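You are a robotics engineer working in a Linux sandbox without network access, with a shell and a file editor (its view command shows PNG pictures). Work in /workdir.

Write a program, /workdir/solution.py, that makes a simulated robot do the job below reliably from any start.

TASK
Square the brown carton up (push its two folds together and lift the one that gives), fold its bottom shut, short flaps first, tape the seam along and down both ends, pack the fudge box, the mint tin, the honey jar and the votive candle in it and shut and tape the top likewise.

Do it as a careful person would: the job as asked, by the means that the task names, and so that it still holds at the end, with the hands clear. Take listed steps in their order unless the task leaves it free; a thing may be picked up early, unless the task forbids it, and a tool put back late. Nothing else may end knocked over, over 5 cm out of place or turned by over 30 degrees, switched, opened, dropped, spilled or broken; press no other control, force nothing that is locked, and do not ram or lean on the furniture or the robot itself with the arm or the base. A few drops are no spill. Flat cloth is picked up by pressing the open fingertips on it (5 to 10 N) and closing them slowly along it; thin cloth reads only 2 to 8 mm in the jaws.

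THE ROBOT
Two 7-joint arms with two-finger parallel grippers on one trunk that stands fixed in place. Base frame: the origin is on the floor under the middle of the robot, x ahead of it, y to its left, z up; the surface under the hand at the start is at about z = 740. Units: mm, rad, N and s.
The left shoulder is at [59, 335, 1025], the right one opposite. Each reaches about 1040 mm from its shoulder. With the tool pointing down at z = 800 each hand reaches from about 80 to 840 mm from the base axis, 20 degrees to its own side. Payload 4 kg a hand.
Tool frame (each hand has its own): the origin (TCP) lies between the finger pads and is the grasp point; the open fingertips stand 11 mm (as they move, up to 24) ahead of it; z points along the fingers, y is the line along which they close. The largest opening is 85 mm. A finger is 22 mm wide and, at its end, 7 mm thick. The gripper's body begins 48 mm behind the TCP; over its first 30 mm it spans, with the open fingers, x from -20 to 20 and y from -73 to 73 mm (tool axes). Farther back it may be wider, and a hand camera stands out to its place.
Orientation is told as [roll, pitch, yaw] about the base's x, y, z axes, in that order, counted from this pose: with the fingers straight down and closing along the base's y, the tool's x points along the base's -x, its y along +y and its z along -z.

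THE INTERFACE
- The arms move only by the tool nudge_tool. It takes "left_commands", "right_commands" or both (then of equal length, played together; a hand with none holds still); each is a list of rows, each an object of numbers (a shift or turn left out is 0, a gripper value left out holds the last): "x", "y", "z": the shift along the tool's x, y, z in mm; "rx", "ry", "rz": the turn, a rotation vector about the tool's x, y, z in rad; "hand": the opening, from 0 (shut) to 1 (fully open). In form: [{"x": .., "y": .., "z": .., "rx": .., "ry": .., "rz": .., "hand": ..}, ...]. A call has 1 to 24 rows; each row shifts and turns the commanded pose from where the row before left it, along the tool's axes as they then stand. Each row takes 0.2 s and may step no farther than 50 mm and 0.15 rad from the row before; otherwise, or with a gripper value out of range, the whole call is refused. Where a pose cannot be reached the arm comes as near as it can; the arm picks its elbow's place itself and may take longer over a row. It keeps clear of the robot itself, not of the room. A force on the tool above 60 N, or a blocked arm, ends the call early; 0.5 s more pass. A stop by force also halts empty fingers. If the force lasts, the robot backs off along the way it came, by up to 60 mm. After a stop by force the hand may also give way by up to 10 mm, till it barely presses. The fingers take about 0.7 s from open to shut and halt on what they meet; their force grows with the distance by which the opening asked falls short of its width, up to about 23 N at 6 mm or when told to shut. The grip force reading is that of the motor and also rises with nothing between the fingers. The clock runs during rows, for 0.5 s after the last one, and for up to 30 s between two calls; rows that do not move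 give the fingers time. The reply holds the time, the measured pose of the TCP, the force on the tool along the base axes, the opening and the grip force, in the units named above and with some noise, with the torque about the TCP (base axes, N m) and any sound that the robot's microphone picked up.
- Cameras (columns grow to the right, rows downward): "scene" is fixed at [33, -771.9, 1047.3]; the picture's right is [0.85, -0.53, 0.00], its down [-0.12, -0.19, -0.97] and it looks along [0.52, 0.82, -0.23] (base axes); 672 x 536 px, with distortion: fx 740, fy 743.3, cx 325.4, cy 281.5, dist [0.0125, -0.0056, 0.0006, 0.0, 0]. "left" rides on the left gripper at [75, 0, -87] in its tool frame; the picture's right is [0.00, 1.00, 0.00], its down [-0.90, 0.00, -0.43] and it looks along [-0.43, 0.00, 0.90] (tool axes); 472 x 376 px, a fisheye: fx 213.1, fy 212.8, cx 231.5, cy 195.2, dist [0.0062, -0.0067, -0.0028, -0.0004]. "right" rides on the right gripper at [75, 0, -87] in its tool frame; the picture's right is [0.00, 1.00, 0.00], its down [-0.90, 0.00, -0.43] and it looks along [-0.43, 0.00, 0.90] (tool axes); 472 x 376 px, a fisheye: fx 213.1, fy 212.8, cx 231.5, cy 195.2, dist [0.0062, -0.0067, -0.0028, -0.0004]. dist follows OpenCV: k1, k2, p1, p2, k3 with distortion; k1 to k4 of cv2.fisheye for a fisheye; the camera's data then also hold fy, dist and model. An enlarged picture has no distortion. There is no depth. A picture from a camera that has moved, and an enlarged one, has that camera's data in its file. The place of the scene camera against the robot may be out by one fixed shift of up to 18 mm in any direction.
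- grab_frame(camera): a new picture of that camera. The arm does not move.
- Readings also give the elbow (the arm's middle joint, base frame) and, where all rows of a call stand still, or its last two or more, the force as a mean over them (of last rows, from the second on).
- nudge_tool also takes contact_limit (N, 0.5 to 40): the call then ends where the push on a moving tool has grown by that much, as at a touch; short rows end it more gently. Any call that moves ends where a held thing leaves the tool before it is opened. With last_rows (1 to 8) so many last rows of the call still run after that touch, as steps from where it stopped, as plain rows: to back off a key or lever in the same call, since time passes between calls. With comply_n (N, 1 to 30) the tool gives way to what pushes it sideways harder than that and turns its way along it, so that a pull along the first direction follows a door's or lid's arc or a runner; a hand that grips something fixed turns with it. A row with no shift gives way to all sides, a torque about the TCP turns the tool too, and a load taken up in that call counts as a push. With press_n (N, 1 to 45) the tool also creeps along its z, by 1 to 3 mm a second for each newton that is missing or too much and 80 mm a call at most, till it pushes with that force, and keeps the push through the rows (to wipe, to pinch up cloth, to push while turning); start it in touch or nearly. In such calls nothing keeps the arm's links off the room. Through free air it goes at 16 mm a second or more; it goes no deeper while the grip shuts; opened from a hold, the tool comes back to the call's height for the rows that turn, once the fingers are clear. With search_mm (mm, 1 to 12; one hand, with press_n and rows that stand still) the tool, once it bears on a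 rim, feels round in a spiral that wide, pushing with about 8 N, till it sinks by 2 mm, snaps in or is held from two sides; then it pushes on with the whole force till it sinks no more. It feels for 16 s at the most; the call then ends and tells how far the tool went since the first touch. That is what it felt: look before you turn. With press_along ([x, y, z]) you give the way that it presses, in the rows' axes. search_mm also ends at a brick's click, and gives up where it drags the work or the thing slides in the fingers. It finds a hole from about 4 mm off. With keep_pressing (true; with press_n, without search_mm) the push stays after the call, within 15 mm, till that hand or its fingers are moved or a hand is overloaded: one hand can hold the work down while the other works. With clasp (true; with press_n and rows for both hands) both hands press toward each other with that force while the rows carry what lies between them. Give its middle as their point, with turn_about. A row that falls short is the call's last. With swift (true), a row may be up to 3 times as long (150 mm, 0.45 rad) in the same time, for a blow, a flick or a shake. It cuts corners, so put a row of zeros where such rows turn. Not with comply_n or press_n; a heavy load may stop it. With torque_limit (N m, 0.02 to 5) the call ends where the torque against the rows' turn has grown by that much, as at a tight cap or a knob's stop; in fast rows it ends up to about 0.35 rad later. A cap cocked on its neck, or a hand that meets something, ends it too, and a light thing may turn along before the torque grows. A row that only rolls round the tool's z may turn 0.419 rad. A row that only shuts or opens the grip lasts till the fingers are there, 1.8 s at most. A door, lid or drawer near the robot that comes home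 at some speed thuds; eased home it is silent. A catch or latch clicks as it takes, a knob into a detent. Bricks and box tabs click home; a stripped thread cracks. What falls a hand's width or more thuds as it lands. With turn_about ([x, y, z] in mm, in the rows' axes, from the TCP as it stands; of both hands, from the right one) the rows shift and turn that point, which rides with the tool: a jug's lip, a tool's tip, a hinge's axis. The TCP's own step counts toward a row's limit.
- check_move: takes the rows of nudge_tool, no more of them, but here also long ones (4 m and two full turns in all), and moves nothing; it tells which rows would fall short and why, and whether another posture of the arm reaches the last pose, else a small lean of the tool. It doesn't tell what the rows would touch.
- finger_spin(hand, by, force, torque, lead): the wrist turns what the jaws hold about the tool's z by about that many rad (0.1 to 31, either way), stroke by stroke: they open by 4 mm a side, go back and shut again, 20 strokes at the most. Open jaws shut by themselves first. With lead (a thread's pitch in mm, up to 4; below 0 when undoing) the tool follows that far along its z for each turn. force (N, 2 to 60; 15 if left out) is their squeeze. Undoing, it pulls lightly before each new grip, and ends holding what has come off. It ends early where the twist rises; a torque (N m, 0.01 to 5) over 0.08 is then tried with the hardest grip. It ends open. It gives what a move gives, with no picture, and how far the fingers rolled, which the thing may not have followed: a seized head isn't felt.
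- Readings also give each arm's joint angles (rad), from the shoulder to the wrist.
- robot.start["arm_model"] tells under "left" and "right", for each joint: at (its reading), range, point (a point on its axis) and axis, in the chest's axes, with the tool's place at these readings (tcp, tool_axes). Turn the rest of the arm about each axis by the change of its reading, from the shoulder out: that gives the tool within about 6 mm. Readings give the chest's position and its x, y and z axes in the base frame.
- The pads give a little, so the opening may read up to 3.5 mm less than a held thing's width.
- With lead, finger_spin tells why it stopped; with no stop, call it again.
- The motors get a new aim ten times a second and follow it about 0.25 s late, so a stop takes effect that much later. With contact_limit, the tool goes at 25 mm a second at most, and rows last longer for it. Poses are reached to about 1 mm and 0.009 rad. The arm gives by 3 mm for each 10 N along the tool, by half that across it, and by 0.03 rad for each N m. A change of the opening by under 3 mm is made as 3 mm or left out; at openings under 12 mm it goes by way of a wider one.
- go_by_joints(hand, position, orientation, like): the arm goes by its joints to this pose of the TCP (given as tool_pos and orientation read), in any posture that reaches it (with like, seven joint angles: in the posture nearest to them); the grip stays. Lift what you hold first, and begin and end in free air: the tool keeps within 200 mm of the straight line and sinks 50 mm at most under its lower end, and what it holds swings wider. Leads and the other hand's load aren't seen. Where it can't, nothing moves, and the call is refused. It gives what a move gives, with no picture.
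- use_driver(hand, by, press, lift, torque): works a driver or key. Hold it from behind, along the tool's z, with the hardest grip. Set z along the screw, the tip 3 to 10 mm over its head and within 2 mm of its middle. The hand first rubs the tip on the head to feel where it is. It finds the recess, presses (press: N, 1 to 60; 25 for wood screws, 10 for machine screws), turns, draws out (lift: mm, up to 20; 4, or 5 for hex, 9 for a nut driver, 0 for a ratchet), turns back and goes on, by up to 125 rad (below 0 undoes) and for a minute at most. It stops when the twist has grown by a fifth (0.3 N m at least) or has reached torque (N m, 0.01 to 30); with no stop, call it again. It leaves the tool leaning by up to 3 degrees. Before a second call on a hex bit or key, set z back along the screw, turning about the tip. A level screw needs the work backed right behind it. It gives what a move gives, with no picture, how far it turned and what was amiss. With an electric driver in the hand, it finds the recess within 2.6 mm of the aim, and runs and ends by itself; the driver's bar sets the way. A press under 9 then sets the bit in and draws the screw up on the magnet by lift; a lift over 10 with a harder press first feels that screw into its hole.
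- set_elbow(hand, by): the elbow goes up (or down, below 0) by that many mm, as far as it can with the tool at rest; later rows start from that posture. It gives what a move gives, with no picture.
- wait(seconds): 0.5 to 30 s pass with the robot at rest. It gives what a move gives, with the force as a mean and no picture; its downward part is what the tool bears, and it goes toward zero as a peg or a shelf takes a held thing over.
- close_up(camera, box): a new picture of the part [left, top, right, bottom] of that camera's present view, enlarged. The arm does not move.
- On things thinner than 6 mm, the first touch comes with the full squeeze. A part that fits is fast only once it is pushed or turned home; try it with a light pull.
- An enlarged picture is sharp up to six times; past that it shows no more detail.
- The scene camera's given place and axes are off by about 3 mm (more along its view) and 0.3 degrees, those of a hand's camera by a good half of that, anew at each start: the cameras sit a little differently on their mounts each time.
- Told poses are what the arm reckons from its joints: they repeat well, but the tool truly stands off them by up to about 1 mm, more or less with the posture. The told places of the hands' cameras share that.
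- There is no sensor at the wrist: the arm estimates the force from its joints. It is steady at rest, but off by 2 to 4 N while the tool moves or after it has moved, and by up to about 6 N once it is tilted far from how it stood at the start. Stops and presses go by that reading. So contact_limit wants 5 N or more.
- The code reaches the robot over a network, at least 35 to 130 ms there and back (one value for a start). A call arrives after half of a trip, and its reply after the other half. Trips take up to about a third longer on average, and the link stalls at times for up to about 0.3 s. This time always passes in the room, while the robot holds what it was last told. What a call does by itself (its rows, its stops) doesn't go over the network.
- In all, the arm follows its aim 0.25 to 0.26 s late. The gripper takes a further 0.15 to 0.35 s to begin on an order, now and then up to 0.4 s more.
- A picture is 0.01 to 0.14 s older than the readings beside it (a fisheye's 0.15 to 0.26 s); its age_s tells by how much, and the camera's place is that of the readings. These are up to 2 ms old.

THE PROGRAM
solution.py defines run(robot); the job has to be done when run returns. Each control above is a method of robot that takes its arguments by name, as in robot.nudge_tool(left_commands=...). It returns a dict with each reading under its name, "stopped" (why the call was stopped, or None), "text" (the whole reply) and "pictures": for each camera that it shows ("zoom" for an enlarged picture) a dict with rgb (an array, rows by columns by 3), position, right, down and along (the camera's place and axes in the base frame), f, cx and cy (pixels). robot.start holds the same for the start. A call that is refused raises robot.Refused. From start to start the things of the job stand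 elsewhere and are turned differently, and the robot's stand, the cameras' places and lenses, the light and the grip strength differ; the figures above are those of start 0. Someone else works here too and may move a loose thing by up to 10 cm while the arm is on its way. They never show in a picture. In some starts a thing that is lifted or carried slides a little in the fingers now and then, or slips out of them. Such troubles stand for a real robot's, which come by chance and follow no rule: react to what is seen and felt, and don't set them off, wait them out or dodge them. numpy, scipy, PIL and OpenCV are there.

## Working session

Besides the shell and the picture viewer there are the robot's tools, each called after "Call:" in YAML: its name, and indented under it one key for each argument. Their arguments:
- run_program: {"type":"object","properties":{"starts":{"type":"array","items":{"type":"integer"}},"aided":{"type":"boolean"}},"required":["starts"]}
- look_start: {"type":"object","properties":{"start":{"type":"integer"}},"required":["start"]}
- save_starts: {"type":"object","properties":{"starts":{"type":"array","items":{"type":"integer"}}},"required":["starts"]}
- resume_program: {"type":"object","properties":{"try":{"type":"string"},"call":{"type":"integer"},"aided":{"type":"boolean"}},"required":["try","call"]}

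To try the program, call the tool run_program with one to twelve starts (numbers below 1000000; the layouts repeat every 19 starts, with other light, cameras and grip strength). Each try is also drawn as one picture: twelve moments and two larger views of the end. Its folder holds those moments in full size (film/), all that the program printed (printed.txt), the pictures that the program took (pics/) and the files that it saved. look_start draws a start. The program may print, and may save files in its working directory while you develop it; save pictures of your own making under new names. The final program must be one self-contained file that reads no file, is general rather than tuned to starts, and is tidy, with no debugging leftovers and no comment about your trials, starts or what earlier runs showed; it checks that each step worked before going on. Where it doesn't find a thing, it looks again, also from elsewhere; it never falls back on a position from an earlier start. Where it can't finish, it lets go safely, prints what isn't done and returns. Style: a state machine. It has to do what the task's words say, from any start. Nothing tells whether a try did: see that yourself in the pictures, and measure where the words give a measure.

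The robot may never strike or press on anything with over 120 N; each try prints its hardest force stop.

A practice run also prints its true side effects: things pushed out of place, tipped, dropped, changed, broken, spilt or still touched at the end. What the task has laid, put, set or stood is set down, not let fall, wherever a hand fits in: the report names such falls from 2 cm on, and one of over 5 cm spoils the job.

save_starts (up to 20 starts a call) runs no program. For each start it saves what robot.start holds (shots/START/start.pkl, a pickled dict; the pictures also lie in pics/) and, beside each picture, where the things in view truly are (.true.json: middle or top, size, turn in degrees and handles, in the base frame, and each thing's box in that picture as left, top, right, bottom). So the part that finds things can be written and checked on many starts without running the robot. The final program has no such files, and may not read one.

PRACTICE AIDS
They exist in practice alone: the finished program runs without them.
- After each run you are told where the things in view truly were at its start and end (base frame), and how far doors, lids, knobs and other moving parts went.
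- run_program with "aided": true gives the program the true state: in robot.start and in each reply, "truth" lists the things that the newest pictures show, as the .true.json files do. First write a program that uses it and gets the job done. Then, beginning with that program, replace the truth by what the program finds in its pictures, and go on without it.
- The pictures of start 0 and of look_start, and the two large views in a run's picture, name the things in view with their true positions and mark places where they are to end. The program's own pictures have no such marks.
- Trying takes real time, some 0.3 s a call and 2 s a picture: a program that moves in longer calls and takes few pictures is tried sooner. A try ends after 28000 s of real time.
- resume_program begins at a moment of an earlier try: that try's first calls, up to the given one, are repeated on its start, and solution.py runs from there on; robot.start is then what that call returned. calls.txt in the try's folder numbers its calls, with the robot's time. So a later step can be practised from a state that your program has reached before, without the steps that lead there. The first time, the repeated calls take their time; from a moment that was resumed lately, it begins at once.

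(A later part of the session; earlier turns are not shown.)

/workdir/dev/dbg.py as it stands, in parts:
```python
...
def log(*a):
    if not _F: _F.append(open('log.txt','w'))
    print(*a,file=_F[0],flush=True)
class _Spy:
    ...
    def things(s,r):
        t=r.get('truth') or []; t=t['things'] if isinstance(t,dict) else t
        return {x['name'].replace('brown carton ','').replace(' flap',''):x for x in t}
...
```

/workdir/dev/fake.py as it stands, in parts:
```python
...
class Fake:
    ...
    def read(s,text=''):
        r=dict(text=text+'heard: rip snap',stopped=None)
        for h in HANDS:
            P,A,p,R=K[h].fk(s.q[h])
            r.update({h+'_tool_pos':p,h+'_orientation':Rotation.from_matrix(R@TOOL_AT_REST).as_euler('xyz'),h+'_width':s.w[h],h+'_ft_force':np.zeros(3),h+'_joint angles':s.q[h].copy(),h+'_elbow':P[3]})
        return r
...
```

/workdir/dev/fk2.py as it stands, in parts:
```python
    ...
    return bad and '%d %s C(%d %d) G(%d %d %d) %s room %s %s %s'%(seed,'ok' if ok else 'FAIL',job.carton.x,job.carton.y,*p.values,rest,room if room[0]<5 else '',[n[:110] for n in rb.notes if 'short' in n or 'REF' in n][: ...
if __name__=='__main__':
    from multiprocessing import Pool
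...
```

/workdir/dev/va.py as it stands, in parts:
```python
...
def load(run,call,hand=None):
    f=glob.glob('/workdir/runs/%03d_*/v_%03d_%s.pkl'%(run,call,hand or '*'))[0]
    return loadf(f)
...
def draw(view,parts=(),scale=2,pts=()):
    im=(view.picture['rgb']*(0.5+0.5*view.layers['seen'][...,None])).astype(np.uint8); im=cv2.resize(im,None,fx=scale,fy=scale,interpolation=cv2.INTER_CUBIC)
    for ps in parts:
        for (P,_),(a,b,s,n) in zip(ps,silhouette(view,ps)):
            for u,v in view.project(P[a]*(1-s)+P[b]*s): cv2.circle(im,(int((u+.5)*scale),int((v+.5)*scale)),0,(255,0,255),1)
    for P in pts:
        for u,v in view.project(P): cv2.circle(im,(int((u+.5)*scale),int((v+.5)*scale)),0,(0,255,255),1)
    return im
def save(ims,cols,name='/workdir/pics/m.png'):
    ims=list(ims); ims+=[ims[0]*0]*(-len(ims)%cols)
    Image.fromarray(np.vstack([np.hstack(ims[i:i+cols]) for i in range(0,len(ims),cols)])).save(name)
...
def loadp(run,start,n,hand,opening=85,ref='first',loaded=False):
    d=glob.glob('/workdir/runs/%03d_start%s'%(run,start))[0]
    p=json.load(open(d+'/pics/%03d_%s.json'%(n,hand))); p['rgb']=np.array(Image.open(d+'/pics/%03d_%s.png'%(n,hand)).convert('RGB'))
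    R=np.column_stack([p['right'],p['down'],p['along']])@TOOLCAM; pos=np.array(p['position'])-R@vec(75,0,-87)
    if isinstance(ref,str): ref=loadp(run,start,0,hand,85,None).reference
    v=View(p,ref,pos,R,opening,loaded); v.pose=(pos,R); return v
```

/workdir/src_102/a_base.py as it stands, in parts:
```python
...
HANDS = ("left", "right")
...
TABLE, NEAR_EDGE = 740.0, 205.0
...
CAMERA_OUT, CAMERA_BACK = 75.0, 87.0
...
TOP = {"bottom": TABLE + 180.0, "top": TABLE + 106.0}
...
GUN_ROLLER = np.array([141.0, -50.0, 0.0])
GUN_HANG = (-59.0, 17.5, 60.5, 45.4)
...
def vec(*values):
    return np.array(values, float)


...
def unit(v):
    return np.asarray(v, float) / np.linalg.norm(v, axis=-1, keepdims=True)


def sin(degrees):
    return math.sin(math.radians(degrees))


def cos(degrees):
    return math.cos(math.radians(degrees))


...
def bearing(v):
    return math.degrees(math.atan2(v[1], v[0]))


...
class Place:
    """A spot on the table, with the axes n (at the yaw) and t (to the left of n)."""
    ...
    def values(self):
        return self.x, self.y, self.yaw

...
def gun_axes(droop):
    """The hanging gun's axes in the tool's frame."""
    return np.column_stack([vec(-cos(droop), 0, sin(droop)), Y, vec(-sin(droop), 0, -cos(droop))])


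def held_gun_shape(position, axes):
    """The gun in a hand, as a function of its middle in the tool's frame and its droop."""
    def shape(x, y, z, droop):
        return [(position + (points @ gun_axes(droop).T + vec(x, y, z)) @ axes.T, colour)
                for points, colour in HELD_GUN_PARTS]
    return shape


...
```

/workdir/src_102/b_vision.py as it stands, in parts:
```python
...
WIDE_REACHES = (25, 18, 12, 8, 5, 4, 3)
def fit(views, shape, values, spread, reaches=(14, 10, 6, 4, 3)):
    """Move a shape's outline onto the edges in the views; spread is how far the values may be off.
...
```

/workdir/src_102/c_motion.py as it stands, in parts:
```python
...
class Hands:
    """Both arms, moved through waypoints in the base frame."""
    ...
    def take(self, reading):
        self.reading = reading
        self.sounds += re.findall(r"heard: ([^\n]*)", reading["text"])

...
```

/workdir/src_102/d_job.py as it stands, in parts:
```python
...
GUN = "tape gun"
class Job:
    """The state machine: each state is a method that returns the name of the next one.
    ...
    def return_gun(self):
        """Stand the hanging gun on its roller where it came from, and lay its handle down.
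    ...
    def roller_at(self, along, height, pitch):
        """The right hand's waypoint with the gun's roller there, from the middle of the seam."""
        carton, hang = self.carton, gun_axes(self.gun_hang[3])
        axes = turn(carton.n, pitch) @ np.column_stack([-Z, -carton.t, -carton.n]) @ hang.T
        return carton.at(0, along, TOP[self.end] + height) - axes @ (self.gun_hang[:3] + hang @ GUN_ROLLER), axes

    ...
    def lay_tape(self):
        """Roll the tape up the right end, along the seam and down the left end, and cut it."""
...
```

View /workdir/pics/m.png

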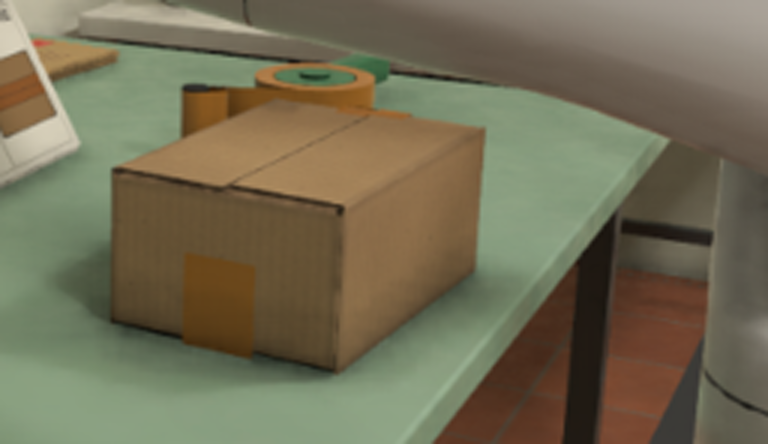

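View /workdir/runs/102_start235/film.png

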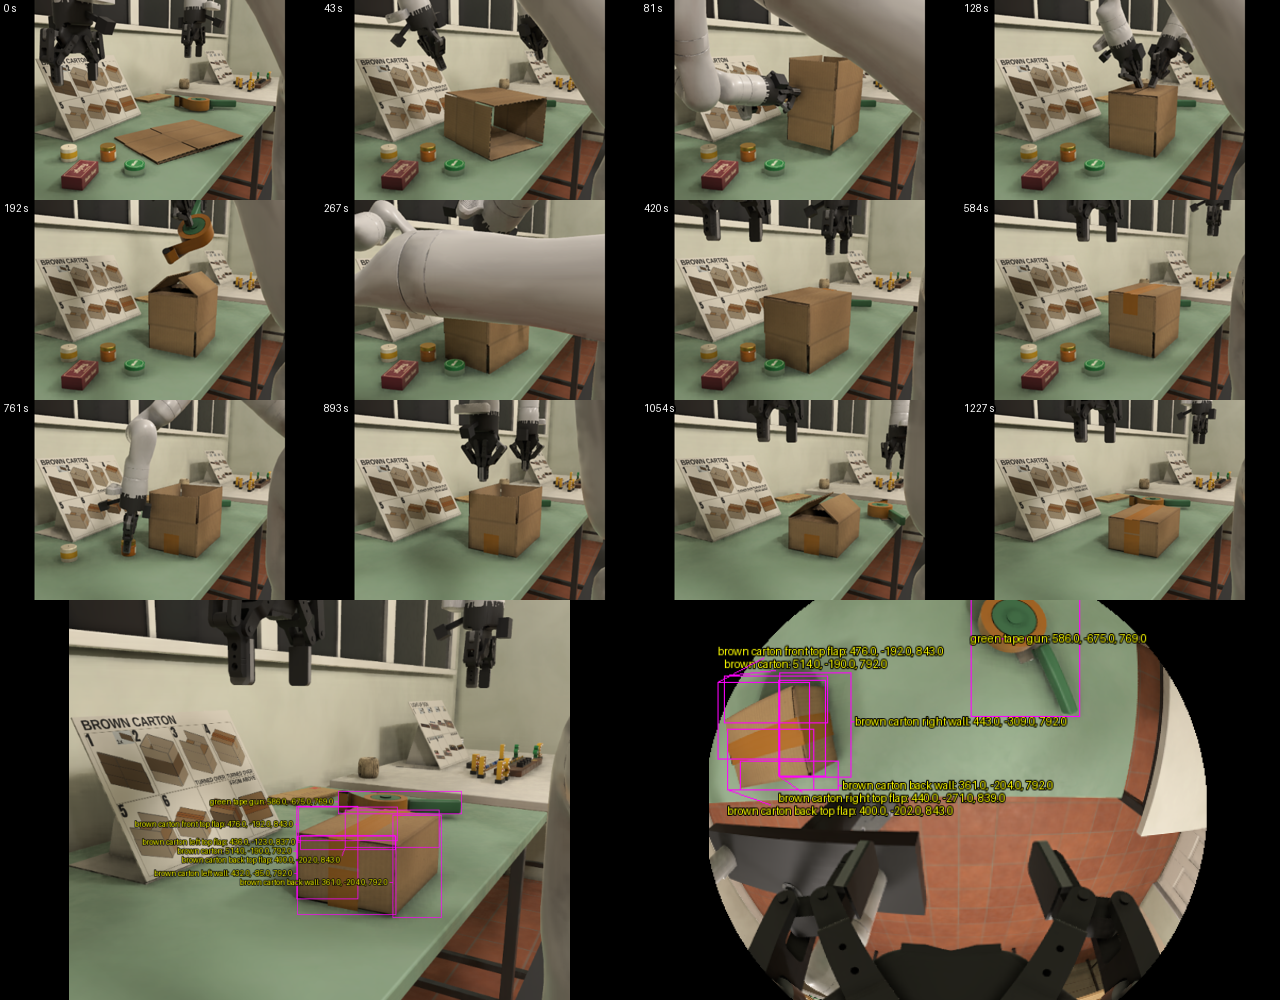

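```bash
cd /workdir; sed -n 96,121p runs/102_start235/calls.txt | awk '{printf "%s %s %s | ", $1,$2,substr($4,1,5)}'; echo; echo; sed -n 305,326p runs/102_start237/calls.txt | awk '{printf "%s %s %s | ", $1,$2,substr($4,1,5)}'; echo; cat runs/102_start237/pics/369_left.json; echo; grep -n "def held_gun_shape" -A14 src/a_base.py; grep -n "def gun_axes" -A6 src/a_base.py; cat dev/dbg.py; cat dev/xlog.py; cd dev; python3 pp.py 102 237 369l; cp ../pics/m.png ../pics/a1.png;  python3 pp.py 102 235 127l 297l 669l; cp ../pics/m.png ../pics/a2.png; ls ../runs/102_start237/pics | grep png | head -40 | tr '\n' ' '
```

```text
96 197.8 nudge | 97 199.7 nudge | 98 200.8 wait | 99 200.9 grab_ | 100 203.8 nudge | 101 204.9 wait | 102 205.0 grab_ | 103 209.2 nudge | 104 214.3 nudge | 105 215.4 wait | 106 216.4 nudge | 107 218.2 nudge | 108 219.6 nudge | 109 221.4 nudge | 110 225.2 nudge | 111 226.0 nudge | 112 226.8 nudge | 113 227.6 nudge | 114 229.2 nudge | 115 232.3 nudge | 116 234.6 set_e | 117 235.5 set_e | 118 237.2 nudge | 119 239.0 nudge | 120 239.8 nudge | 121 240.6 nudge | 

305 577.1 wait | 306 577.1 grab_ | 307 579.9 nudge | 308 581.0 wait | 309 581.0 grab_ | 310 582.4 nudge | 311 583.5 wait | 312 586.2 nudge | 313 587.8 nudge | 314 590.4 nudge | 315 594.1 nudge | 316 596.9 nudge | 317 598.0 nudge | 318 602.9 nudge | 319 604.9 nudge | 320 606.0 wait | 321 606.0 grab_ | 322 608.7 nudge | 323 609.8 wait | 324 609.8 grab_ | 325 614.0 nudge | 326 618.6 nudge | 
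{"position": [412.6, -149.0, 1174.4], "right": [0.0193, -0.6471, 0.7622], "down": [-0.9111, 0.3025, 0.2799], "along": [-0.4117, -0.6998, -0.5838], "f": 213.1, "cx": 231.5, "cy": 195.2, "fy": 212.8, "dist": [0.0062, -0.0067, -0.0028, -0.0004], "model": "fisheye", "age_s": 0.188}
324:def held_gun_shape(position, axes):
325-    """The gun in a hand, as a function of its middle in the tool's frame and its droop."""
326-    def shape(x, y, z, droop):
327-        return [(position + (points @ gun_axes(droop).T + vec(x, y, z)) @ axes.T, colour)
328-                for points, colour in HELD_GUN_PARTS]
329-    return shape
330-
331-
332-def leaflet_shape(x, y, yaw):
333-    points = np.vstack([slab((0, 192), (-210, 210), (TABLE,)), slab((136,), (-210, 210), (TABLE + 266,))])
334-    return [(Place(x, y, yaw).world(points), "paper")]
335-
336-
337-def hand_balls(opening):
338-    """Balls (x, y, z, radius) in the tool's frame that hold the hand and its wrist."""
319:def gun_axes(droop):
320-    """The hanging gun's axes in the tool's frame."""
321-    return np.column_stack([vec(-cos(droop), 0, sin(droop)), Y, vec(-sin(droop), 0, -cos(droop))])
322-
323-
324-def held_gun_shape(position, axes):
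325-    """The gun in a hand, as a function of its middle in the tool's frame and its droop."""

# ======== development harness (not part of the solution)
import pickle, base64, traceback
np.set_printoptions(precision=1, suppress=True, linewidth=200)
_F=[]
def log(*a):
    if not _F: _F.append(open('log.txt','w'))
    print(*a,file=_F[0],flush=True)
class _Spy:
    def __init__(s,r): s.r=r; s.start=r.start; s.Refused=r.Refused; s.n=CALL; s.last=r.start; s.job=None; s.P={}; s.K=set()
    def __getattr__(s,name):
        def f(**kw):
            s.n+=1; r=getattr(s.r,name)(**kw); s.last=r
            if name=='check_move': pass
            elif name!='grab_frame': s.line(name,r,kw)
            else: s.seen(r,kw['camera'])
            return r
        return f
    def things(s,r):
        t=r.get('truth') or []; t=t['things'] if isinstance(t,dict) else t
        return {x['name'].replace('brown carton ','').replace(' flap',''):x for x in t}
    def carton(s,T):
        c=T.get('brown carton')
        if not c: return ''
        out=''
        if 'left wall' in T and 'right wall' in T:
            m=(np.array(T['left wall']['centre'])+T['right wall']['centre'])/2; out='C(%.0f %.0f %.0f)'%tuple(m)
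        out+=' y%d t%d '%(c['yaw']+90,c['tilt'])
        e=s.job.end[0]
        return out+' '.join('%s=%d'%(''.join(w[0] for w in n.split()),x['now']) for n,x in sorted(T.items()) if 'now' in x and (n=='right wall' or n.split()[1][0]==e and abs(x['now'])>=1))
    def line(s,name,r,kw):
        fr=[f for f in traceback.extract_stack() if f.name in vars(Job) and f.name not in('run','step')]
        H=s.job.hands; out=''
        for n,x in s.things(r).items():
            if n in('fudge box','mint tin','honey jar','votive candle','green tape gun','leaflet'):
                c=np.array(x['centre'],float); o=s.P.get(n); held=[h for h in HANDS if H.load[h] and H.load[h] in n]
                if held:
                    p,R=np.array(r[held[0]+'_tool_pos']),Rotation.from_euler('xyz',r[held[0]+'_orientation']).as_matrix()@np.diag([-1.,1,-1]); c=R.T@(c-p); key=n+' held'; o=s.P.get(key); s.P.pop(n,None)
                    if o is None or norm(c-o)>3: log('    HELD',n,c,'tilt',x.get('tilt')); s.P[key]=c
                else:
                    s.P.pop(n+' held',None)
                    if o is None and c[2]<800 and n in s.K or o is not None and norm(c-o)>3: log('    MOVED' if o is not None else '    LAID',n,o,c,'yaw',x.get('yaw'),'tilt',x.get('tilt'))
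                    if o is None or norm(c-o)>3: s.P[n]=c
                    s.K.add(n)
        for h in HANDS:
            if h+'_commands' in kw or kw.get('hand')==h:
                out+=' %s F[%.0f %.0f %.0f] e[%.0f %.0f %.0f] g%.0f q[%s] E[%.0f %.0f %.0f]'%(h[0].upper(),*(np.array(r[h+'_ft_force'])-H.zero[h]),*(np.array(r[h+'_tool_pos'])-H.aim[h][0]),r[h+'_width'],' '.join('%.1f'%v for v in r[h+'_joint angles']),*r[h+'_elbow'])
        txt=[l for l in r['text'].split('\n') if not l.startswith(('time_s','left_','right_','chest','left joints','right joints','stops so far'))]
        if out or txt: log(' #%d t%.0f %s:%d'%(s.n,r['time_s'],fr[-1].name if fr else '',fr[-1].lineno if fr else 0),out,s.carton(s.things(r)) if TRUTH else '',*['\n    TXT '+t[:300] for t in txt])
    def seen(s,r,cam): s.T=s.things(r); log(' #%d pic %s'%(s.n,cam),s.carton(s.T))
_fit=fit
def fit(views,shape,values,*a,**k):
    r=_fit(views,shape,values,*a,**k); nm=shape.__qualname__.split('.')[0]
    log('   fit',nm,r.values,'s%.2f'%r.support,'d',r.doubt)
    if DRAW:
        for v in views:
            im=(v.picture['rgb']*(0.6+0.4*v.layers['seen'][...,None])).astype(np.uint8); im=cv2.resize(im,None,fx=1.5,fy=1.5); ps=shape(*r.values)
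            for (pts,_),(i,j,sh,n) in zip(ps,silhouette(v,ps)):
                for u,w in v.project(pts[i]*(1-sh)+pts[j]*sh): cv2.circle(im,(int((u+.5)*1.5),int((w+.5)*1.5)),0,(255,0,255),1)
            _N[0]+=1; cv2.imwrite('fit_%03d_%s.jpg'%(_N[0],nm),im[...,::-1])
    return r
_N=[0]
_look=Hands.look
def _lk(self,*hs):
    V=_look(self,*hs)
    for h,v in zip(hs,V): pickle.dump((dict(v.picture),self.table[h],*self.pose(h),self.opening(h),{x:self.pose(x) for x in HANDS},getattr(self.robot,'T',None)),open('v_%03d_%s.pkl'%(self.robot.n,h),'wb'))
    return V
Hands.look=_lk
def run(robot):
    spy=_Spy(robot); job=spy.job=Job(spy)
    first=[None]
    if BLOB:
        d=pickle.loads(base64.b64decode(BLOB)); first[0]=d.pop('_state'); h=d.pop('_hands')
        dec=lambda v:Place(*v[1]) if isinstance(v,tuple) and v and isinstance(v[0],str) and v[0]=='P' else {k:dec(x) for k,x in v.items()} if isinstance(v,dict) else v
        job.__dict__.update(dec(d)); job.gun_hold=Hold(*job.gun_hold); first[0]='spot_gun' if first[0]=='tape' else first[0]; job.hands.table=h['table']; job.hands.load=h['load']
    def wrap_state(state):
        step=getattr(job,state)
        def st():
            if first[0]:
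                nxt,first[0]=first[0],None; return nxt
            enc=lambda v:('P',v.values) if isinstance(v,Place) else tuple(v) if isinstance(v,Hold) else {k:enc(x) for k,x in v.items()} if isinstance(v,dict) else v
            d=enc({k:v for k,v in job.__dict__.items() if k not in('robot','hands') and not callable(v)}); d['_state']=state; d['_hands']=dict(table=job.hands.table,load=job.hands.load)
            pickle.dump(d,open('ck_%03d_%s.pkl'%(spy.n,state),'wb'))
            log('STATE',state,job.end,'call',spy.n,'carton',np.array(job.carton.values),'station',job.station and np.array(job.station.values))
            if STOP==state+':'+job.end: return None
            try: return step()
            except Exception as e: log('SETBACK',repr(e)); raise
        setattr(job,state,st)
    for name in 'survey reassess square_up stand_up fold_short fold_long tape seek_gun spot_gun topple_gun flip_gun stand_back check_tape turn_over check_open pack seek_good retrieve_good right_good drag_good finish'.split(): wrap_state(name)
    job.run()

_ts=taped_share
def taped_share(*a):
    r=_ts(*a); log('   taped %.2f'%r); return r

_legs=Hands.legs
def _lg(self,hand,way):
    L=_legs(self,hand,way)
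    for l in L:
        if abs(l.twist)>181: log('   LONG',hand,'%.0f'%l.twist)
    return L
Hands.legs=_lg
_ut=Hands.go_by_joints
def _u(self,hand,*a): log('   UNTWIST',hand,self.reading[hand+'_joint angles']); _ut(self,hand,*a)
Hands.go_by_joints=_u

_rp=Job.pick
def _pick(self,good):
    h,y=self.choose_grasp(good); log('   ROOM',good.name,h,'%.0f %.1f'%(y,self.room_to_pick(good,self.all_but(good),y)),np.array(self.goods[good.name].values)); return _rp(self,good)
Job.pick=_pick

_J=[None]; _pk=Job.pack
def _pk2(self): _J[0]=self; return _pk(self)
Job.pack=_pk2
_fi=find_inside
def find_inside(view,good,carton):
    r=_fi(view,good,carton); T=_J[0].robot.T.get(good.name) if _J[0] else None
    if T:
        c=np.array(T['centre'],float); l=carton.local(c); inside=abs(l[0])<75 and abs(l[1])<110
        log('   INSIDE',good.name,'true',l-Z*TABLE,'yaw %.0f tilt %s'%(wrap(T['yaw']-carton.yaw),T.get('tilt')),'err',r and (r.foot-c)[:2],r and '%.0f'%wrap(r.yaw-T['yaw'],180))
        if False: return Place(c[0],c[1],T['yaw'])
    return r
_gi=Job.grasp_inside
def _gi2(self,good,place,packed):
    r=_gi(self,good,place,packed); log('   GRASP',good.name,r[0],'yaw %.0f tilt %d lean %d'%(wrap(r[1][0]-self.carton.yaw),*r[1][1:]),'walls %.0f'%Obstacles(wall_parts(self.carton)).room(*r[2]),'others %.0f'%(Obstacles(packed).room(*r[2]) if packed else 99),'z %.0f'%(r[2][0][2]-TABLE)); return r
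Job.grasp_inside=_gi2
000_left.png 000_right.png 000_scene.png 004_left.png 005_right.png 009_left.png 010_right.png 013_left.png 014_right.png 028_right.png 032_left.png 033_right.png 047_right.png 058_left.png 059_right.png 069_right.png 072_left.png 073_right.png 082_right.png 086_left.png 087_right.png 101_right.png 105_right.png 110_right.png 113_right.png 127_left.png 131_left.png 175_right.png 177_right.png 180_left.png 181_right.png 185_right.png 196_left.png 197_right.png 208_right.png 213_left.png 216_left.png 219_left.png 226_left.png 235_left.png 
```

```bash
cd /workdir/dev; cat > hang.py <<'E'
exec(open('va.py').read()); exec(open('../src/c_motion.py').read()); exec(open('../src/d_job.py').read())
def measure(run,k,n,show=False):
    v=loadp(run,k,n,'left',85); pos,R=v.pose
    nn=R[:,0].copy(); nn[2]=0; nn=unit(nn); c=Place(0,0,bearing(nn)); back=c.t*cos(40)+Z*sin(40)
    mid=pos-back*200+c.n*CAMERA_OUT; foot=mid+200*c.t
    j=Job.__new__(Job); j.carton=Place(foot[0],foot[1],c.yaw); j.end='top'; j.gun_hang=vec(*GUN_HANG)
    pose=j.roller_at(-250,TABLE+130-TOP['top'],0); sh=held_gun_shape(*pose)
    r=fit([v],sh,GUN_HANG,(15,1,15,8),WIDE_REACHES)
    roller=r.values[:3]+gun_axes(r.values[3])@GUN_ROLLER
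    return r,roller,(draw(v,[sh(*r.values)],1) if show else None)
def pics(run,k):
    d=glob.glob('/workdir/runs/%03d_start%s'%(run,k))[0]
    return [int(f.split('/')[-1][:3]) for f in sorted(glob.glob(d+'/pics/*_left.json')) if abs(json.load(open(f))['position'][2]-1174.4)<2 and json.load(open(f))['right'][2]>.7]
if __name__=='__main__':
  ims=[]
  for k in (216,*range(228,239)):
    for n in pics(102,k):
        r,ro,im=measure(102,k,n,k in(235,237,236)); print(k,n,r.values,'%.2f'%r.support,'roller',ro)
        if im is not None: cv2.putText(im,'%d %d'%(k,n),(5,15),0,.5,(255,255,0),1); ims.append(im)
  save(ims[:3]+ims[4:],3)
E
python3 hang.py
```

```text
216 120 [-62.06  17.82  64.82  45.33] 0.73 roller [-161.18  -32.18  165.1 ]
216 363 [-60.48  17.92  66.32  45.44] 0.70 roller [-159.41  -32.08  166.78]
228 109 [-62.34  17.68  60.    44.73] 0.70 roller [-162.52  -32.32  159.23]
228 354 [-54.21  17.19  69.49  46.35] 0.73 roller [-151.54  -32.81  171.51]
229 128 [-58.23  17.73  62.04  45.33] 0.70 roller [-157.36  -32.27  162.31]
229 371 [-60.64  17.71  59.37  44.62] 0.73 roller [-160.99  -32.29  158.41]
230 122 [-59.37  18.37  60.25  45.87] 0.69 roller [-157.54  -31.63  161.46]
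230 363 [-57.45  18.18  62.27  45.91] 0.71 roller [-155.55  -31.82  163.55]
231 130 [-58.65  16.59  66.29  47.15] 0.65 roller [-154.55  -33.41  169.66]
231 391 [-57.14  16.61  68.03  45.78] 0.67 roller [-155.48  -33.39  169.07]
232 139 [-63.87  17.36  61.7   45.01] 0.64 roller [-163.55  -32.64  161.42]
232 438 [-60.58  17.86  61.61  45.14] 0.68 roller [-160.04  -32.14  161.56]
233 126 [-59.81  17.7   63.54  46.25] 0.67 roller [-157.32  -32.3   165.39]
234 115 [-62.79  17.48  61.7   45.05] 0.69 roller [-162.39  -32.52  161.5 ]
234 354 [-66.29  17.26  58.41  44.55] 0.70 roller [-166.77  -32.74  157.33]
235 127 [-58.63  18.16  60.65  46.55] 0.69 roller [-155.61  -31.84  163.  ]
235 297 [-54.47  18.21  67.78  49.31] 0.67 roller [-146.4   -31.79  174.69]
235 593 [-53.38  17.96  66.27  49.18] 0.66 roller [-145.55  -32.04  172.98]
235 669 [-60.05  18.62  60.34  45.76] 0.67 roller [-158.43  -31.38  161.35]
236 122 [-60.22  18.05  65.28  45.65] 0.67 roller [-158.79  -31.95  166.1 ]
236 361 [-62.04  18.25  62.93  45.34] 0.68 roller [-161.15  -31.75  163.22]
237 131 [-61.22  17.91  59.17  45.32] 0.70 roller [-160.37  -32.09  159.42]
237 369 [-59.24  17.47  61.59  45.34] 0.68 roller [-158.34  -32.53  161.89]
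238 129 [-63.71  18.05  58.29  44.72] 0.65 roller [-163.9   -31.95  157.5 ]
238 386 [-60.32  18.25  62.37  45.85] 0.72 roller [-158.54  -31.75  163.54]
```

View /workdir/pics/m.png

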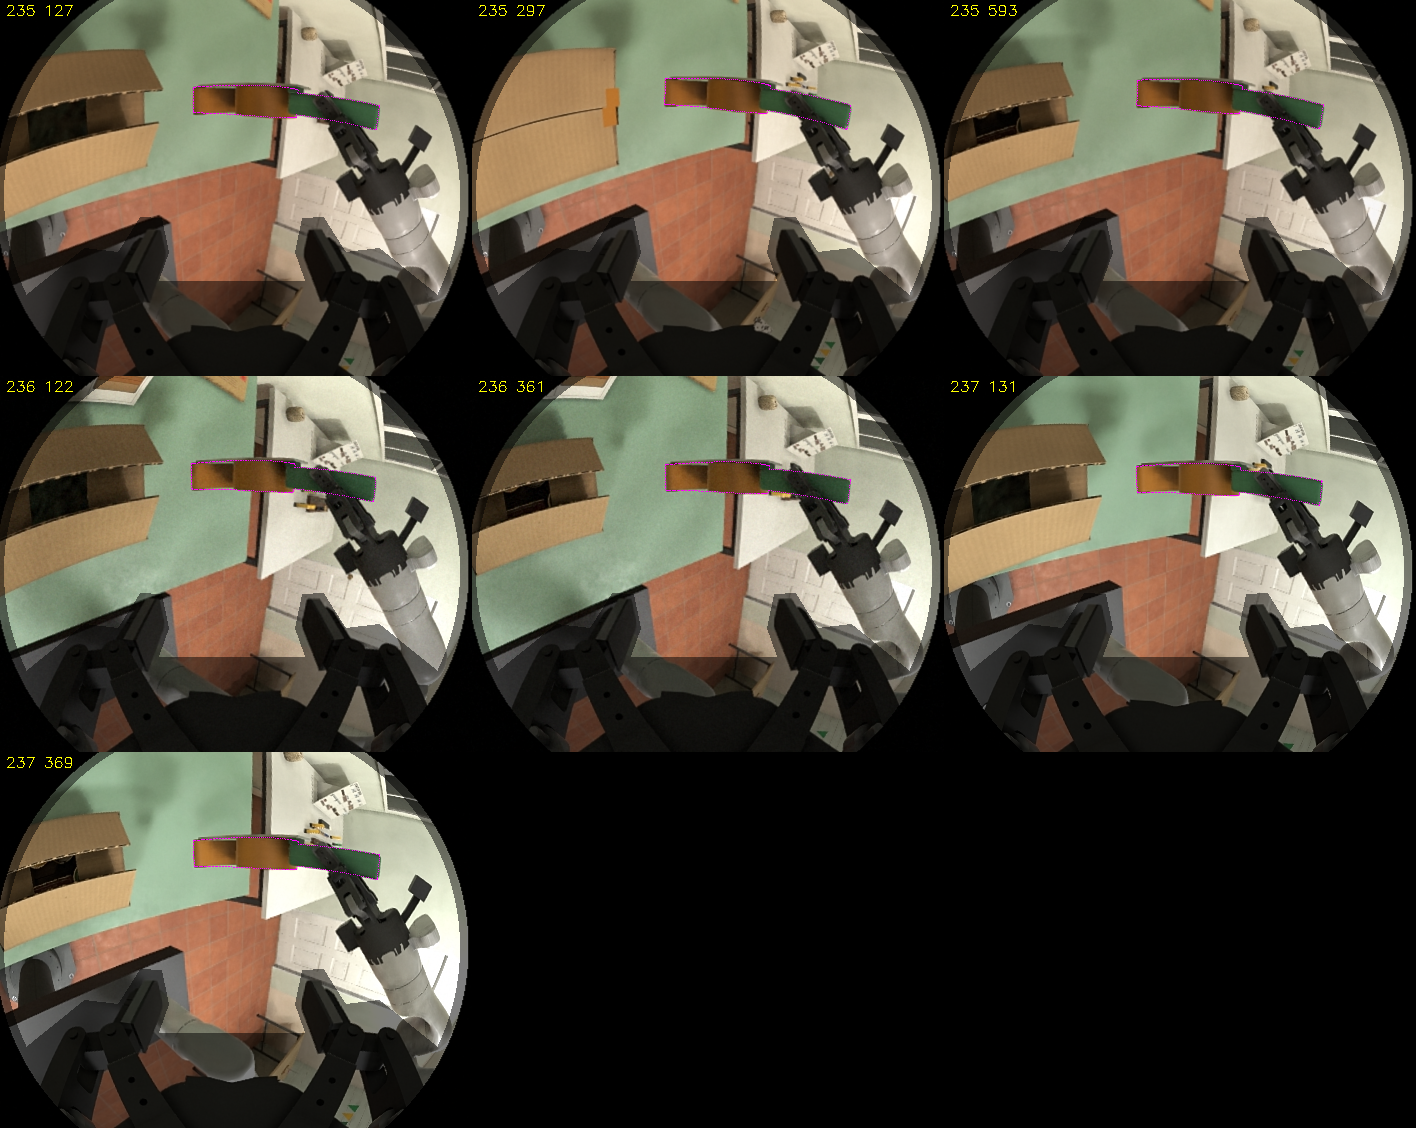

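```bash
cd /workdir/dev; python3 - <<'E'
import glob,pickle
exec(open('hang.py').read().split("if __name__")[0])
L=[d for d in sorted(glob.glob('../runs/0[789]*_start*')) if int(d.split('start')[1])%19==7 and glob.glob(d+'/ck_*_tape.pkl')]
print(L); f=sorted(glob.glob(L[-1]+'/ck_*_tape.pkl'))[0]; print(f); d=pickle.load(open(f,'rb')); print(d)
v=loadp(102,235,127,'left',85); pos,R=v.pose
nn=R[:,0].copy(); nn[2]=0; nn=unit(nn); c=Place(0,0,bearing(nn)); back=c.t*cos(40)+Z*sin(40)
print(pos-back*200+c.n*CAMERA_OUT+200*c.t,c.yaw)
for h in HANDS: print(h,loadp(102,235,0,h,85,None).reference.tolist())
E
grep -h -A45 "STATE tape bottom" $(ls -d ../runs/08[0-9]_start*/log.txt | tail -1) | cut -c1-170 | sed 's/q\[[^]]*\]//g; s/E\[[^]]*\]//g' | tail -28
```

```text
['../runs/071_start83', '../runs/076_start102', '../runs/080_start121', '../runs/083_start140', '../runs/088_start159', '../runs/092_start159', '../runs/093_start159', '../runs/094_start159', '../runs/095_start159', '../runs/098_start197']
../runs/098_start197/ck_080_tape.pkl
{'end': 'bottom', 'done': ['square the carton up', 'fold the bottom shut'], 'resume': 'tape', 'carton': ('P', (442.0897770895648, -199.41946736509172, 3.9726154673619902)), 'station': ('P', (440.0, -200.0, 0.0)), 'leaflet': ('P', (756.0, -159.46040967767468, 2.0)), 'lifted_from': None, 'gun': ('P', (557.6204408848472, -682.3108158917963, 28.085903816400037)), 'gun_home': None, 'gun_hang': None, 'gun_rest': 'flat', 'gun_hold': (array([-70., -17.,   0.]), 42.0), 'goods': {'fudge box': ('P', (544.4086637297231, 169.57072140474716, -70.23633328003578)), 'mint tin': ('P', (459.0752593713415, 68.84599270472896, -1.0601089272429292)), 'honey jar': ('P', (568.2098212713689, 42.641068908607764, 2.4547948054416624)), 'votive candle': ('P', (659.2937010214365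, 101.06119198307631, -1.0564391622887523))}, 'missed': [], 'fallen_in': [], 'side': 1, '_state': 'tape', '_hands': {'table': {'left': array([-0.19,  0.17,  5.06], dtype=float32), 'right': array([-0.13,  0.21,  5.08], dtype=float32)}, 'load': {'left': None, 'right': None}}}
[ 446.98 -200.96  989.97] 5.301418549193349
left [-0.11795186996459961, 0.21757841110229492, 5.194691181182861]
right [-0.13945865631103516, 0.21092605590820312, 5.059691429138184]
   fit roof_shape [ 399.6 -255.2    5.3   50.8   56.3] s0.87 d [0.1 0.3 0.1 0.5 0.9]
 #97 t190 measure_gun:1563  L F[2 -0 -1] e[1 -1 -1] g85   R F[2 -0 -6] e[1 0 0] g22  E[-97 
 #99 pic left 
   fit held_gun_shape [-61.6  17.7  66.   47.1] s0.68 d [0.5 0.8 0.6 0.1]
 #100 t196 lay_tape:1609  L F[-3 -0 1] e[0 -1 0] g75   R F[0 -2 -1] e[-0 -0 0] g22  E[-53 -7
 #101 t200 lay_tape:1613  L F[-0 2 13] e[1 0 11] g25   
 #102 t201 lay_tape:1617  R F[0 2 -0] e[0 -0 0] g22   
 #103 t203 lay_tape:1619  R F[0 -4 -0] e[-0 -5 1] g22    
    TXT heard: rip
 #104 t204 lay_tape:1620  R F[-0 -6 1] e[-0 -7 1] g22   
 #105 t205 lay_tape:1621  R F[-0 -6 -1] e[0 -5 0] g23    
    TXT heard: rip
 #106 t209 lay_tape:1625  R F[0 2 1] e[0 -1 0] g22   
 #107 t210 lay_tape:1627  R F[0 2 5] e[0 0 2] g22   
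 #108 t211 lay_tape:1627  R F[0 2 8] e[0 -1 2] g22    
    TXT heard: rip
 #109 t212 lay_tape:1628  R F[-0 0 8] e[1 -1 2] g22    
    TXT heard: rip
 #110 t215 lay_tape:1629  L F[1 -0 0] e[-0 1 1] g0   
 #111 t217 lay_tape:1630  L F[1 0 -1] e[0 1 1] g0   
 #112 t220 lay_tape:1631  R F[0 1 6] e[0 0 3] g22    
    TXT right hand out of reach, approached as far as the arm can: row 1 
    TXT heard: rip
 #113 t221 lay_tape:1631  R F[0 1 6] e[0 0 3] g22    
    TXT right hand out of reach, approached as far as the arm can: row 1
 #114 t222 lay_tape:1632  L F[1 1 15] e[0 1 11] g0   
 #115 t224 lay_tape:1634  R F[-1 -0 9] e[1 -1 3] g22    
    TXT heard: rip
```

```bash
cd /workdir/dev; cat > x235.py <<'E'

FF=[True]
_go,_force,_true=Hands.go,Hands.force,Hands.true_up
def go(self,left=(),right=(),step=48.,spin=8.3,touch=None):
    if not FF[0]: return _go(self,left,right,step,spin,touch)
    for h,w in (('left',left),('right',right)):
        if len(w): self.aim[h]=tuple(w[-1][:2])
    self.sounds.append('rip')
    if spin==5.7:
        FF[0]=False; self.sounds.clear(); self.take(self.robot.start); log('START',self.robot.start['text']); self.zero['right']=vec(1,-1,-6)
        log('aim',self.aim['right'][0],'pose',self.pose('right')[0])
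        if PROBE: peek(self)
    return True
def peek(self):
    for c in ('left','right','scene'):
        r=self.robot.grab_frame(camera=c); T=self.robot.things(r); p,R=self.pose('right')
        if 'green tape gun' in T: g=T['green tape gun']; log('GUN',c,g,'in tool',R.T@(np.array(g['centre'])-p))
PROBE=True
Hands.go=go
Hands.force=lambda self,h: -7*Y if FF[0] else _force(self,h)
Hands.true_up=lambda self,*h: None if FF[0] else _true(self,*h)
_tape=Job.tape
def tape(self):
    if not FF[0]: return _tape(self)
    self.resume='spot_gun'; self.carton=Place(446.98,-200.96,5.3); self.gun_home=self.gun; self.hands.load['right']=GUN
    self.hands.table={'left':vec(-.118,.2176,5.195),'right':vec(-.1395,.2109,5.06)}
    self.gun_hang=vec(-58.63,18.16,60.65,46.55)
    self.lay_tape(); self.return_gun(); return 'check_tape'
Job.tape=tape
_spot=Job.spot_gun
Job.spot_gun=lambda self: 'tape' if FF[0] else _spot(self)
CALL=110
E
python3 b.py from=98:197:80 x=x235.py stop=check_tape:bottom; grep -n "^def vec" -A2 ../src/a_base.py
```

```text
resume ['098_start197', 'ck_080_tape.pkl'] 80
100:def vec(*values):
101-    return np.array(values, float)
102-
```

Call:
resume_program:
  try: "102_start235"
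  call: 110
  aided: true

```text
start 235: the program ran to its end; ended at 299 s after 44 calls; force stops 0; side effects: none; picture: runs/103_start235/film.png
truly, at the start (base frame, mm): brown carton middle [502.0, -146.0, 742.0], turned -113.0 degrees; fudge box middle [540.0, 170.0, 755.0], turned 110.0 degrees; brown carton inside top [461.0, -129.0, 818.0], turned -113.0 degrees; mint tin middle [455.0, 71.0, 752.0], turned -73.0 degrees; honey jar middle [565.0, 45.0, 761.0], turned 3.0 degrees; votive candle middle [656.0, 103.0, 759.0], turned 38.0 degrees; brown carton back wall middle [444.0, -284.0, 751.0], turned to 178.0 degrees (shut 90.0, open 0.0); brown carton back top flap middle [525.0, -319.0, 751.0], turned to 0.0 degrees (shut 90.0, open 0.0); brown carton back bottom flap middle [362.0, -249.0, 751.0], turned to 0.0 degrees (shut 90.0, open 0.0); brown carton right bottom flap middle [352.0, -283.0, 744.0], turned to -0.0 degrees (shut 90.0, open 0.0); brown carton front top flap middle [584.0, -181.0, 742.0], turned to 0.0 degrees (shut 90.0, open 0.0); brown carton left wall middle [516.0, -114.0, 748.0], turned to 2.0 degrees (shut 90.0, open 0.0); brown carton front bottom flap middle [421.0, -111.0, 742.0], turned to 0.0 degrees (shut 90.0, open 0.0); brown carton left top flap middle [594.0, -147.0, 748.0], turned to 0.0 degrees (shut 90.0, open 0.0); brown carton left bottom flap middle [438.0, -81.0, 748.0], turned to 0.0 degrees (shut 90.0, open 0.0); leaflet middle [854.0, -205.0, 873.0], turned -88.0 degrees
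truly, at the end (base frame, mm): brown carton middle [369.0, -85.0, 866.0], turned -94.0 degrees; fudge box middle [540.0, 170.0, 755.0], turned 110.0 degrees; brown carton inside top [446.0, -90.0, 911.0], turned -94.0 degrees; mint tin middle [455.0, 71.0, 752.0], turned -73.0 degrees; honey jar middle [565.0, 45.0, 761.0], turned 3.0 degrees; votive candle middle [656.0, 103.0, 759.0], turned 38.0 degrees; brown carton back bottom flap middle [484.0, -99.0, 917.0], turned to 90.3 degrees (shut 90.0, open 0.0); brown carton right bottom flap middle [442.0, -167.0, 913.0], turned to 90.4 degrees (shut 90.0, open 0.0); brown carton front bottom flap middle [407.0, -87.0, 917.0], turned to 90.1 degrees (shut 90.0, open 0.0); brown carton left bottom flap middle [449.0, -19.0, 911.0], turned to 93.9 degrees (shut 90.0, open 0.0); brown carton back wall middle [522.0, -102.0, 866.0], turned to 92.6 degrees (shut 90.0, open 0.0); brown carton right wall middle [438.0, -205.0, 866.0], turned to 87.4 degrees (shut 90.0, open 0.0); brown carton left wall middle [453.0, 18.0, 866.0], turned to 87.4 degrees (shut 90.0, open 0.0); brown carton back top flap middle [521.0, -102.0, 778.0], turned to 1.4 degrees (shut 90.0, open 0.0); brown carton right top flap middle [438.0, -205.0, 782.0], turned to 0.0 degrees (shut 90.0, open 0.0); brown carton left top flap middle [453.0, 18.0, 782.0], turned to 0.0 degrees (shut 90.0, open 0.0)
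truly, parts that move: brown carton back wall turns from 90 (shut) to 0 (open) degrees: 178 at the start, 45 to 178 on the way, 92.6 at the end; brown carton back top flap turns from 90 (shut) to 0 (open) degrees: 0 at the start, 0 to 2.4 on the way, 1.4 at the end; brown carton back bottom flap turns from 90 (shut) to 0 (open) degrees: 0 at the start, 0 to 90.4 on the way, 90.3 at the end; brown carton right bottom flap turns from 90 (shut) to 0 (open) degrees: -0 at the start, -0 to 150 on the way, 90.4 at the end; brown carton front top flap turns from 90 (shut) to 0 (open) degrees: 0 at the start, 0 to 1.4 on the way, 0.4 at the end; brown carton left wall turns from 90 (shut) to 0 (open) degrees: 2 at the start, 2 to 135 on the way, 87.4 at the end; brown carton front bottom flap turns from 90 (shut) to 0 (open) degrees: 0 at the start, 0 to 90.4 on the way, 90.1 at the end; brown carton left top flap turns from 90 (shut) to 0 (open) degrees: 0 at the start, 0 to 0 on the way, 0 at the end
tape (bottom): the tape was not heard to part
Not done: tape the bottom, turn the carton over, pack the fudge box, pack the mint tin, pack the honey jar, pack the votive candle, fold the top shut, tape the top
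```

```bash
cd /workdir; cat runs/103_start235/log.txt | sed 's/q\[[^]]*\]//g; s/E\[[^]]*\]//g' | cut -c1-330 | head -70; ls runs/103_start235/pics; cd dev; python3 - <<'E'
import cv2,glob,numpy as np
F=sorted(glob.glob('../runs/103_start235/pics/*.png'))[-3:]; print(F)
cv2.imwrite('../pics/m.png',np.hstack([cv2.resize(cv2.imread(f),(566,451)) for f in F]))
E
```

```text
STATE spot_gun bottom call 110 carton [ 442.1 -199.4    4. ] station [ 440. -200.    0.]
STATE tape bottom call 110 carton [ 442.1 -199.4    4. ] station [ 440. -200.    0.]
START time_s: 225.2
left_tool_pos: [446.0, -193.2, 943.6]
left_orientation: [-0.011, 0.356, 1.661]
left_ft_force: [-0.4, 1.0, 19.6]
left_ft_torque: [0.41, 0.11, -0.16]
left_width: 27.6
left_gripper_force: 3.2
left_joint angles: [0.511, 0.782, -0.653, 1.244, 0.34, 0.925, 0.377]
left_elbow: [320.1, 192.3, 1325.9]
right_tool_pos: [463.1, -427.2, 1125.6]
right_orientation: [-0.527, 0.709, 2.852]
right_ft_force: [0.3, -18.4, 14.1]
right_ft_torque: [-0.76, -0.5, -0.11]
right_width: 23.6
right_gripper_force: 20.6
right_joint angles: [-1.307, -0.031, -0.485, 1.979, -0.956, 1.1, 1.152]
right_elbow: [49.9, -316.0, 1445.1]
right joints allow a turn about the tool's z of: [4.189, -1.92]
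chest position: [-0.4, -0.2, 1024.6]
chest axes: [[1.0, 0.0, 0.0005], [0.0, 1.0, 0.0001], [-0.0005, -0.0001, 1.0]]
heard: rip
aim [ 467.6 -414.1 1116.8] pose [ 463.1 -427.2 1125.6]
 #111 pic left C(447 -200 866) y5 t90 bb=90 fb=90 lb=94 rb=91 rw=87
GUN left {'name': 'green tape gun', 'centre': [464.0, -415.0, 1039.0], 'size': [307.0, 125.0, 58.0], 'yaw': 95.0, 'tilt': 91, 'foot_top_z': [873.0, 1205.0], 'handles': [[464.0, -430.0, 1133.0]]} in tool [-58.4  21.9  61.3]
 #112 pic right C(447 -200 866) y5 t90 bb=90 fb=90 lb=94 rb=91 rw=87
GUN right {'name': 'green tape gun', 'centre': [464.0, -415.0, 1039.0], 'size': [307.0, 125.0, 58.0], 'yaw': 95.0, 'tilt': 91, 'foot_top_z': [873.0, 1205.0], 'handles': [[465.0, -430.0, 1133.0]]} in tool [-58.4  21.9  61.3]
 #113 pic scene C(447 -200 866) y5 t90 bb=90 fb=90 lb=94 rb=91 rw=87
GUN scene {'name': 'green tape gun', 'centre': [464.0, -415.0, 1039.0], 'size': [307.0, 125.0, 58.0], 'yaw': 95.0, 'tilt': 91, 'foot_top_z': [873.0, 1205.0], 'handles': [[465.0, -429.0, 1133.0]]} in tool [-58.4  21.9  61.3]
    HELD green tape gun [-58.   21.9  62. ] tilt 91
 #114 t226 lay_tape:1704  R F[-0 -17 19] e[-4 -12 8] g24   C(447 -200 866) y5 t90 bb=90 fb=90 lb=94 rb=91 rw=87
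 #115 t227 lay_tape:1704  R F[-0 -15 16] e[-5 -12 7] g24   C(447 -200 866) y5 t90 bb=90 fb=90 lb=94 rb=91 rw=87
 #116 t228 lay_tape:1704  R F[0 -15 15] e[-5 -11 7] g24   C(447 -200 866) y5 t90 bb=90 fb=90 lb=94 rb=91 rw=87
    HELD green tape gun [-58.2  39.1  55.4] tilt 85
 #117 t230 lay_tape:1705  R F[0 -7 2] e[-6 -3 -1] g32   C(447 -200 866) y5 t90 bb=90 fb=90 lb=94 rb=91 rw=87 
    TXT heard: rip
    HELD green tape gun [-67.8  16.6  58.6] tilt 84
 #118 t233 lay_tape:1706  L F[-1 -2 2] e[-1 -0 -3] g0   C(446 -94 866) y-4 t90 bb=90 fb=90 lb=93 rb=90 rw=87
 #119 t235 lay_tape:1707  L F[-1 -2 0] e[-2 0 -3] g0   C(446 -94 866) y-4 t90 bb=90 fb=90 lb=93 rb=90 rw=87
 #120 t236 lay_tape:1708  R F[-1 1 1] e[-5 -0 -1] g22   C(446 -94 866) y-4 t90 bb=90 fb=90 lb=93 rb=90 rw=87 
    TXT right hand out of reach, approached as far as the arm can: row 1
 #121 t237 lay_tape:1709  L F[0 0 23] e[-1 0 11] g0   C(446 -94 866) y-4 t90 bb=90 fb=90 lb=93 rb=90 rw=87
    HELD green tape gun [-69.6  17.2  54.3] tilt 81
 #122 t239 lay_tape:1711  R F[-1 -5 8] e[-5 -2 1] g22   C(446 -94 866) y-4 t90 bb=90 fb=90 lb=93 rb=90 rw=87
 #123 t241 lay_tape:1713  R F[-1 -4 7] e[-5 -2 1] g22   C(446 -94 866) y-4 t90 bb=90 fb=90 lb=93 rb=90 rw=87 
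    TXT right hand out of reach, approached as far as the arm can: row 1
 #124 t242 lay_tape:1713  R F[-1 -4 7] e[-5 -2 1] g22   C(446 -94 866) y-4 t90 bb=90 fb=90 lb=93 rb=90 rw=87 
    TXT right hand out of reach, approached as far as the arm can: row 1
    HELD green tape gun [-72.4  28.9  42.1] tilt 71
 #125 t244 lay_tape:1711  R F[-1 -5 5] e[-5 -2 -0] g25   C(446 -94 866) y-4 t90 bb=90 fb=90 lb=93 rb=90 rw=87
 #126 t244 lay_tape:1712  R F[-1 -6 8] e[-5 -2 2] g26   C(446 -94 866) y-4 t90 bb=90 fb=90 lb=93 rb=90 rw=87
 #127 t246 lay_tape:1713  R F[-2 -6 8] e[-5 -2 1] g26   C(446 -94 866) y-4 t90 bb=90 fb=90 lb=93 rb=90 rw=87 
    TXT right hand out of reach, approached as far as the arm can: row 1
    HELD green tape gun [-78.6  16.9  41.7] tilt 69
 #128 t248 lay_tape:1715  R F[-2 -1 6] e[-4 1 -1] g22   C(446 -94 866) y-4 t90 bb=90 fb=90 lb=93 rb=90 rw=87 
    TXT heard: snap
 #129 t249 lay_tape:1716  R F[-0 -0 5] e[-4 0 -1] g22   C(446 -94 866) y-4 t90 bb=90 fb=90 lb=93 rb=90 rw=87 
    TXT right hand out of reach, approached as far as the arm can: row 1
 #130 t250 lay_tape:1716  R F[-0 -0 5] e[-4 0 -1] g22   C(446 -94 866) y-4 t90 bb=90 fb=90 lb=93 rb=90 rw=87 
    TXT right hand out of reach, approached as far as the arm can: row 1
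 #131 t253 lay_tape:1715  R F[-1 0 3] e[-4 1 -2] g22   C(446 -94 866) y-4 t90 bb=90 fb=90 lb=93 rb=90 rw=87
 #132 t256 lay_tape:1716  R F[-3 -0 2] e[-4 1 -2] g22   C(446 -94 866) y-4 t90 bb=90 fb=90 lb=93 rb=90 rw=87 
    TXT right hand out of reach, approached as far as the arm can: row 1
 #133 t257 lay_tape:1716  R F[-3 -0 2] e[-3 1 -2] g22   C(446 -94 866) y-4 t90 bb=90 fb=90 lb=93 rb=90 rw=87 
    TXT right hand out of reach, approached as far as the arm can: row 1
    HELD green tape gun [-83.4  18.6  44.1] tilt 75
 #134 t259 lay_tape:1717  R F[-0 4 12] e[-4 2 1] g22   C(446 -94 866) y-4 t90 bb=90 fb=90 lb=93 rb=90 rw=87
    HELD green tape gun [-86.2  17.2  34.7] tilt 72
 #135 t262 lay_tape:1721  R F[-3 -3 -8] e[-3 1 -1] g22   C(447 -94 866) y-4 t90 bb=90 fb=90 lb=93 rb=90 rw=87
138_left.json
138_left.png
139_right.json
139_right.png
140_scene.json
140_scene.png
['../runs/103_start235/pics/138_left.png', '../runs/103_start235/pics/139_right.png', '../runs/103_start235/pics/140_scene.png']
```

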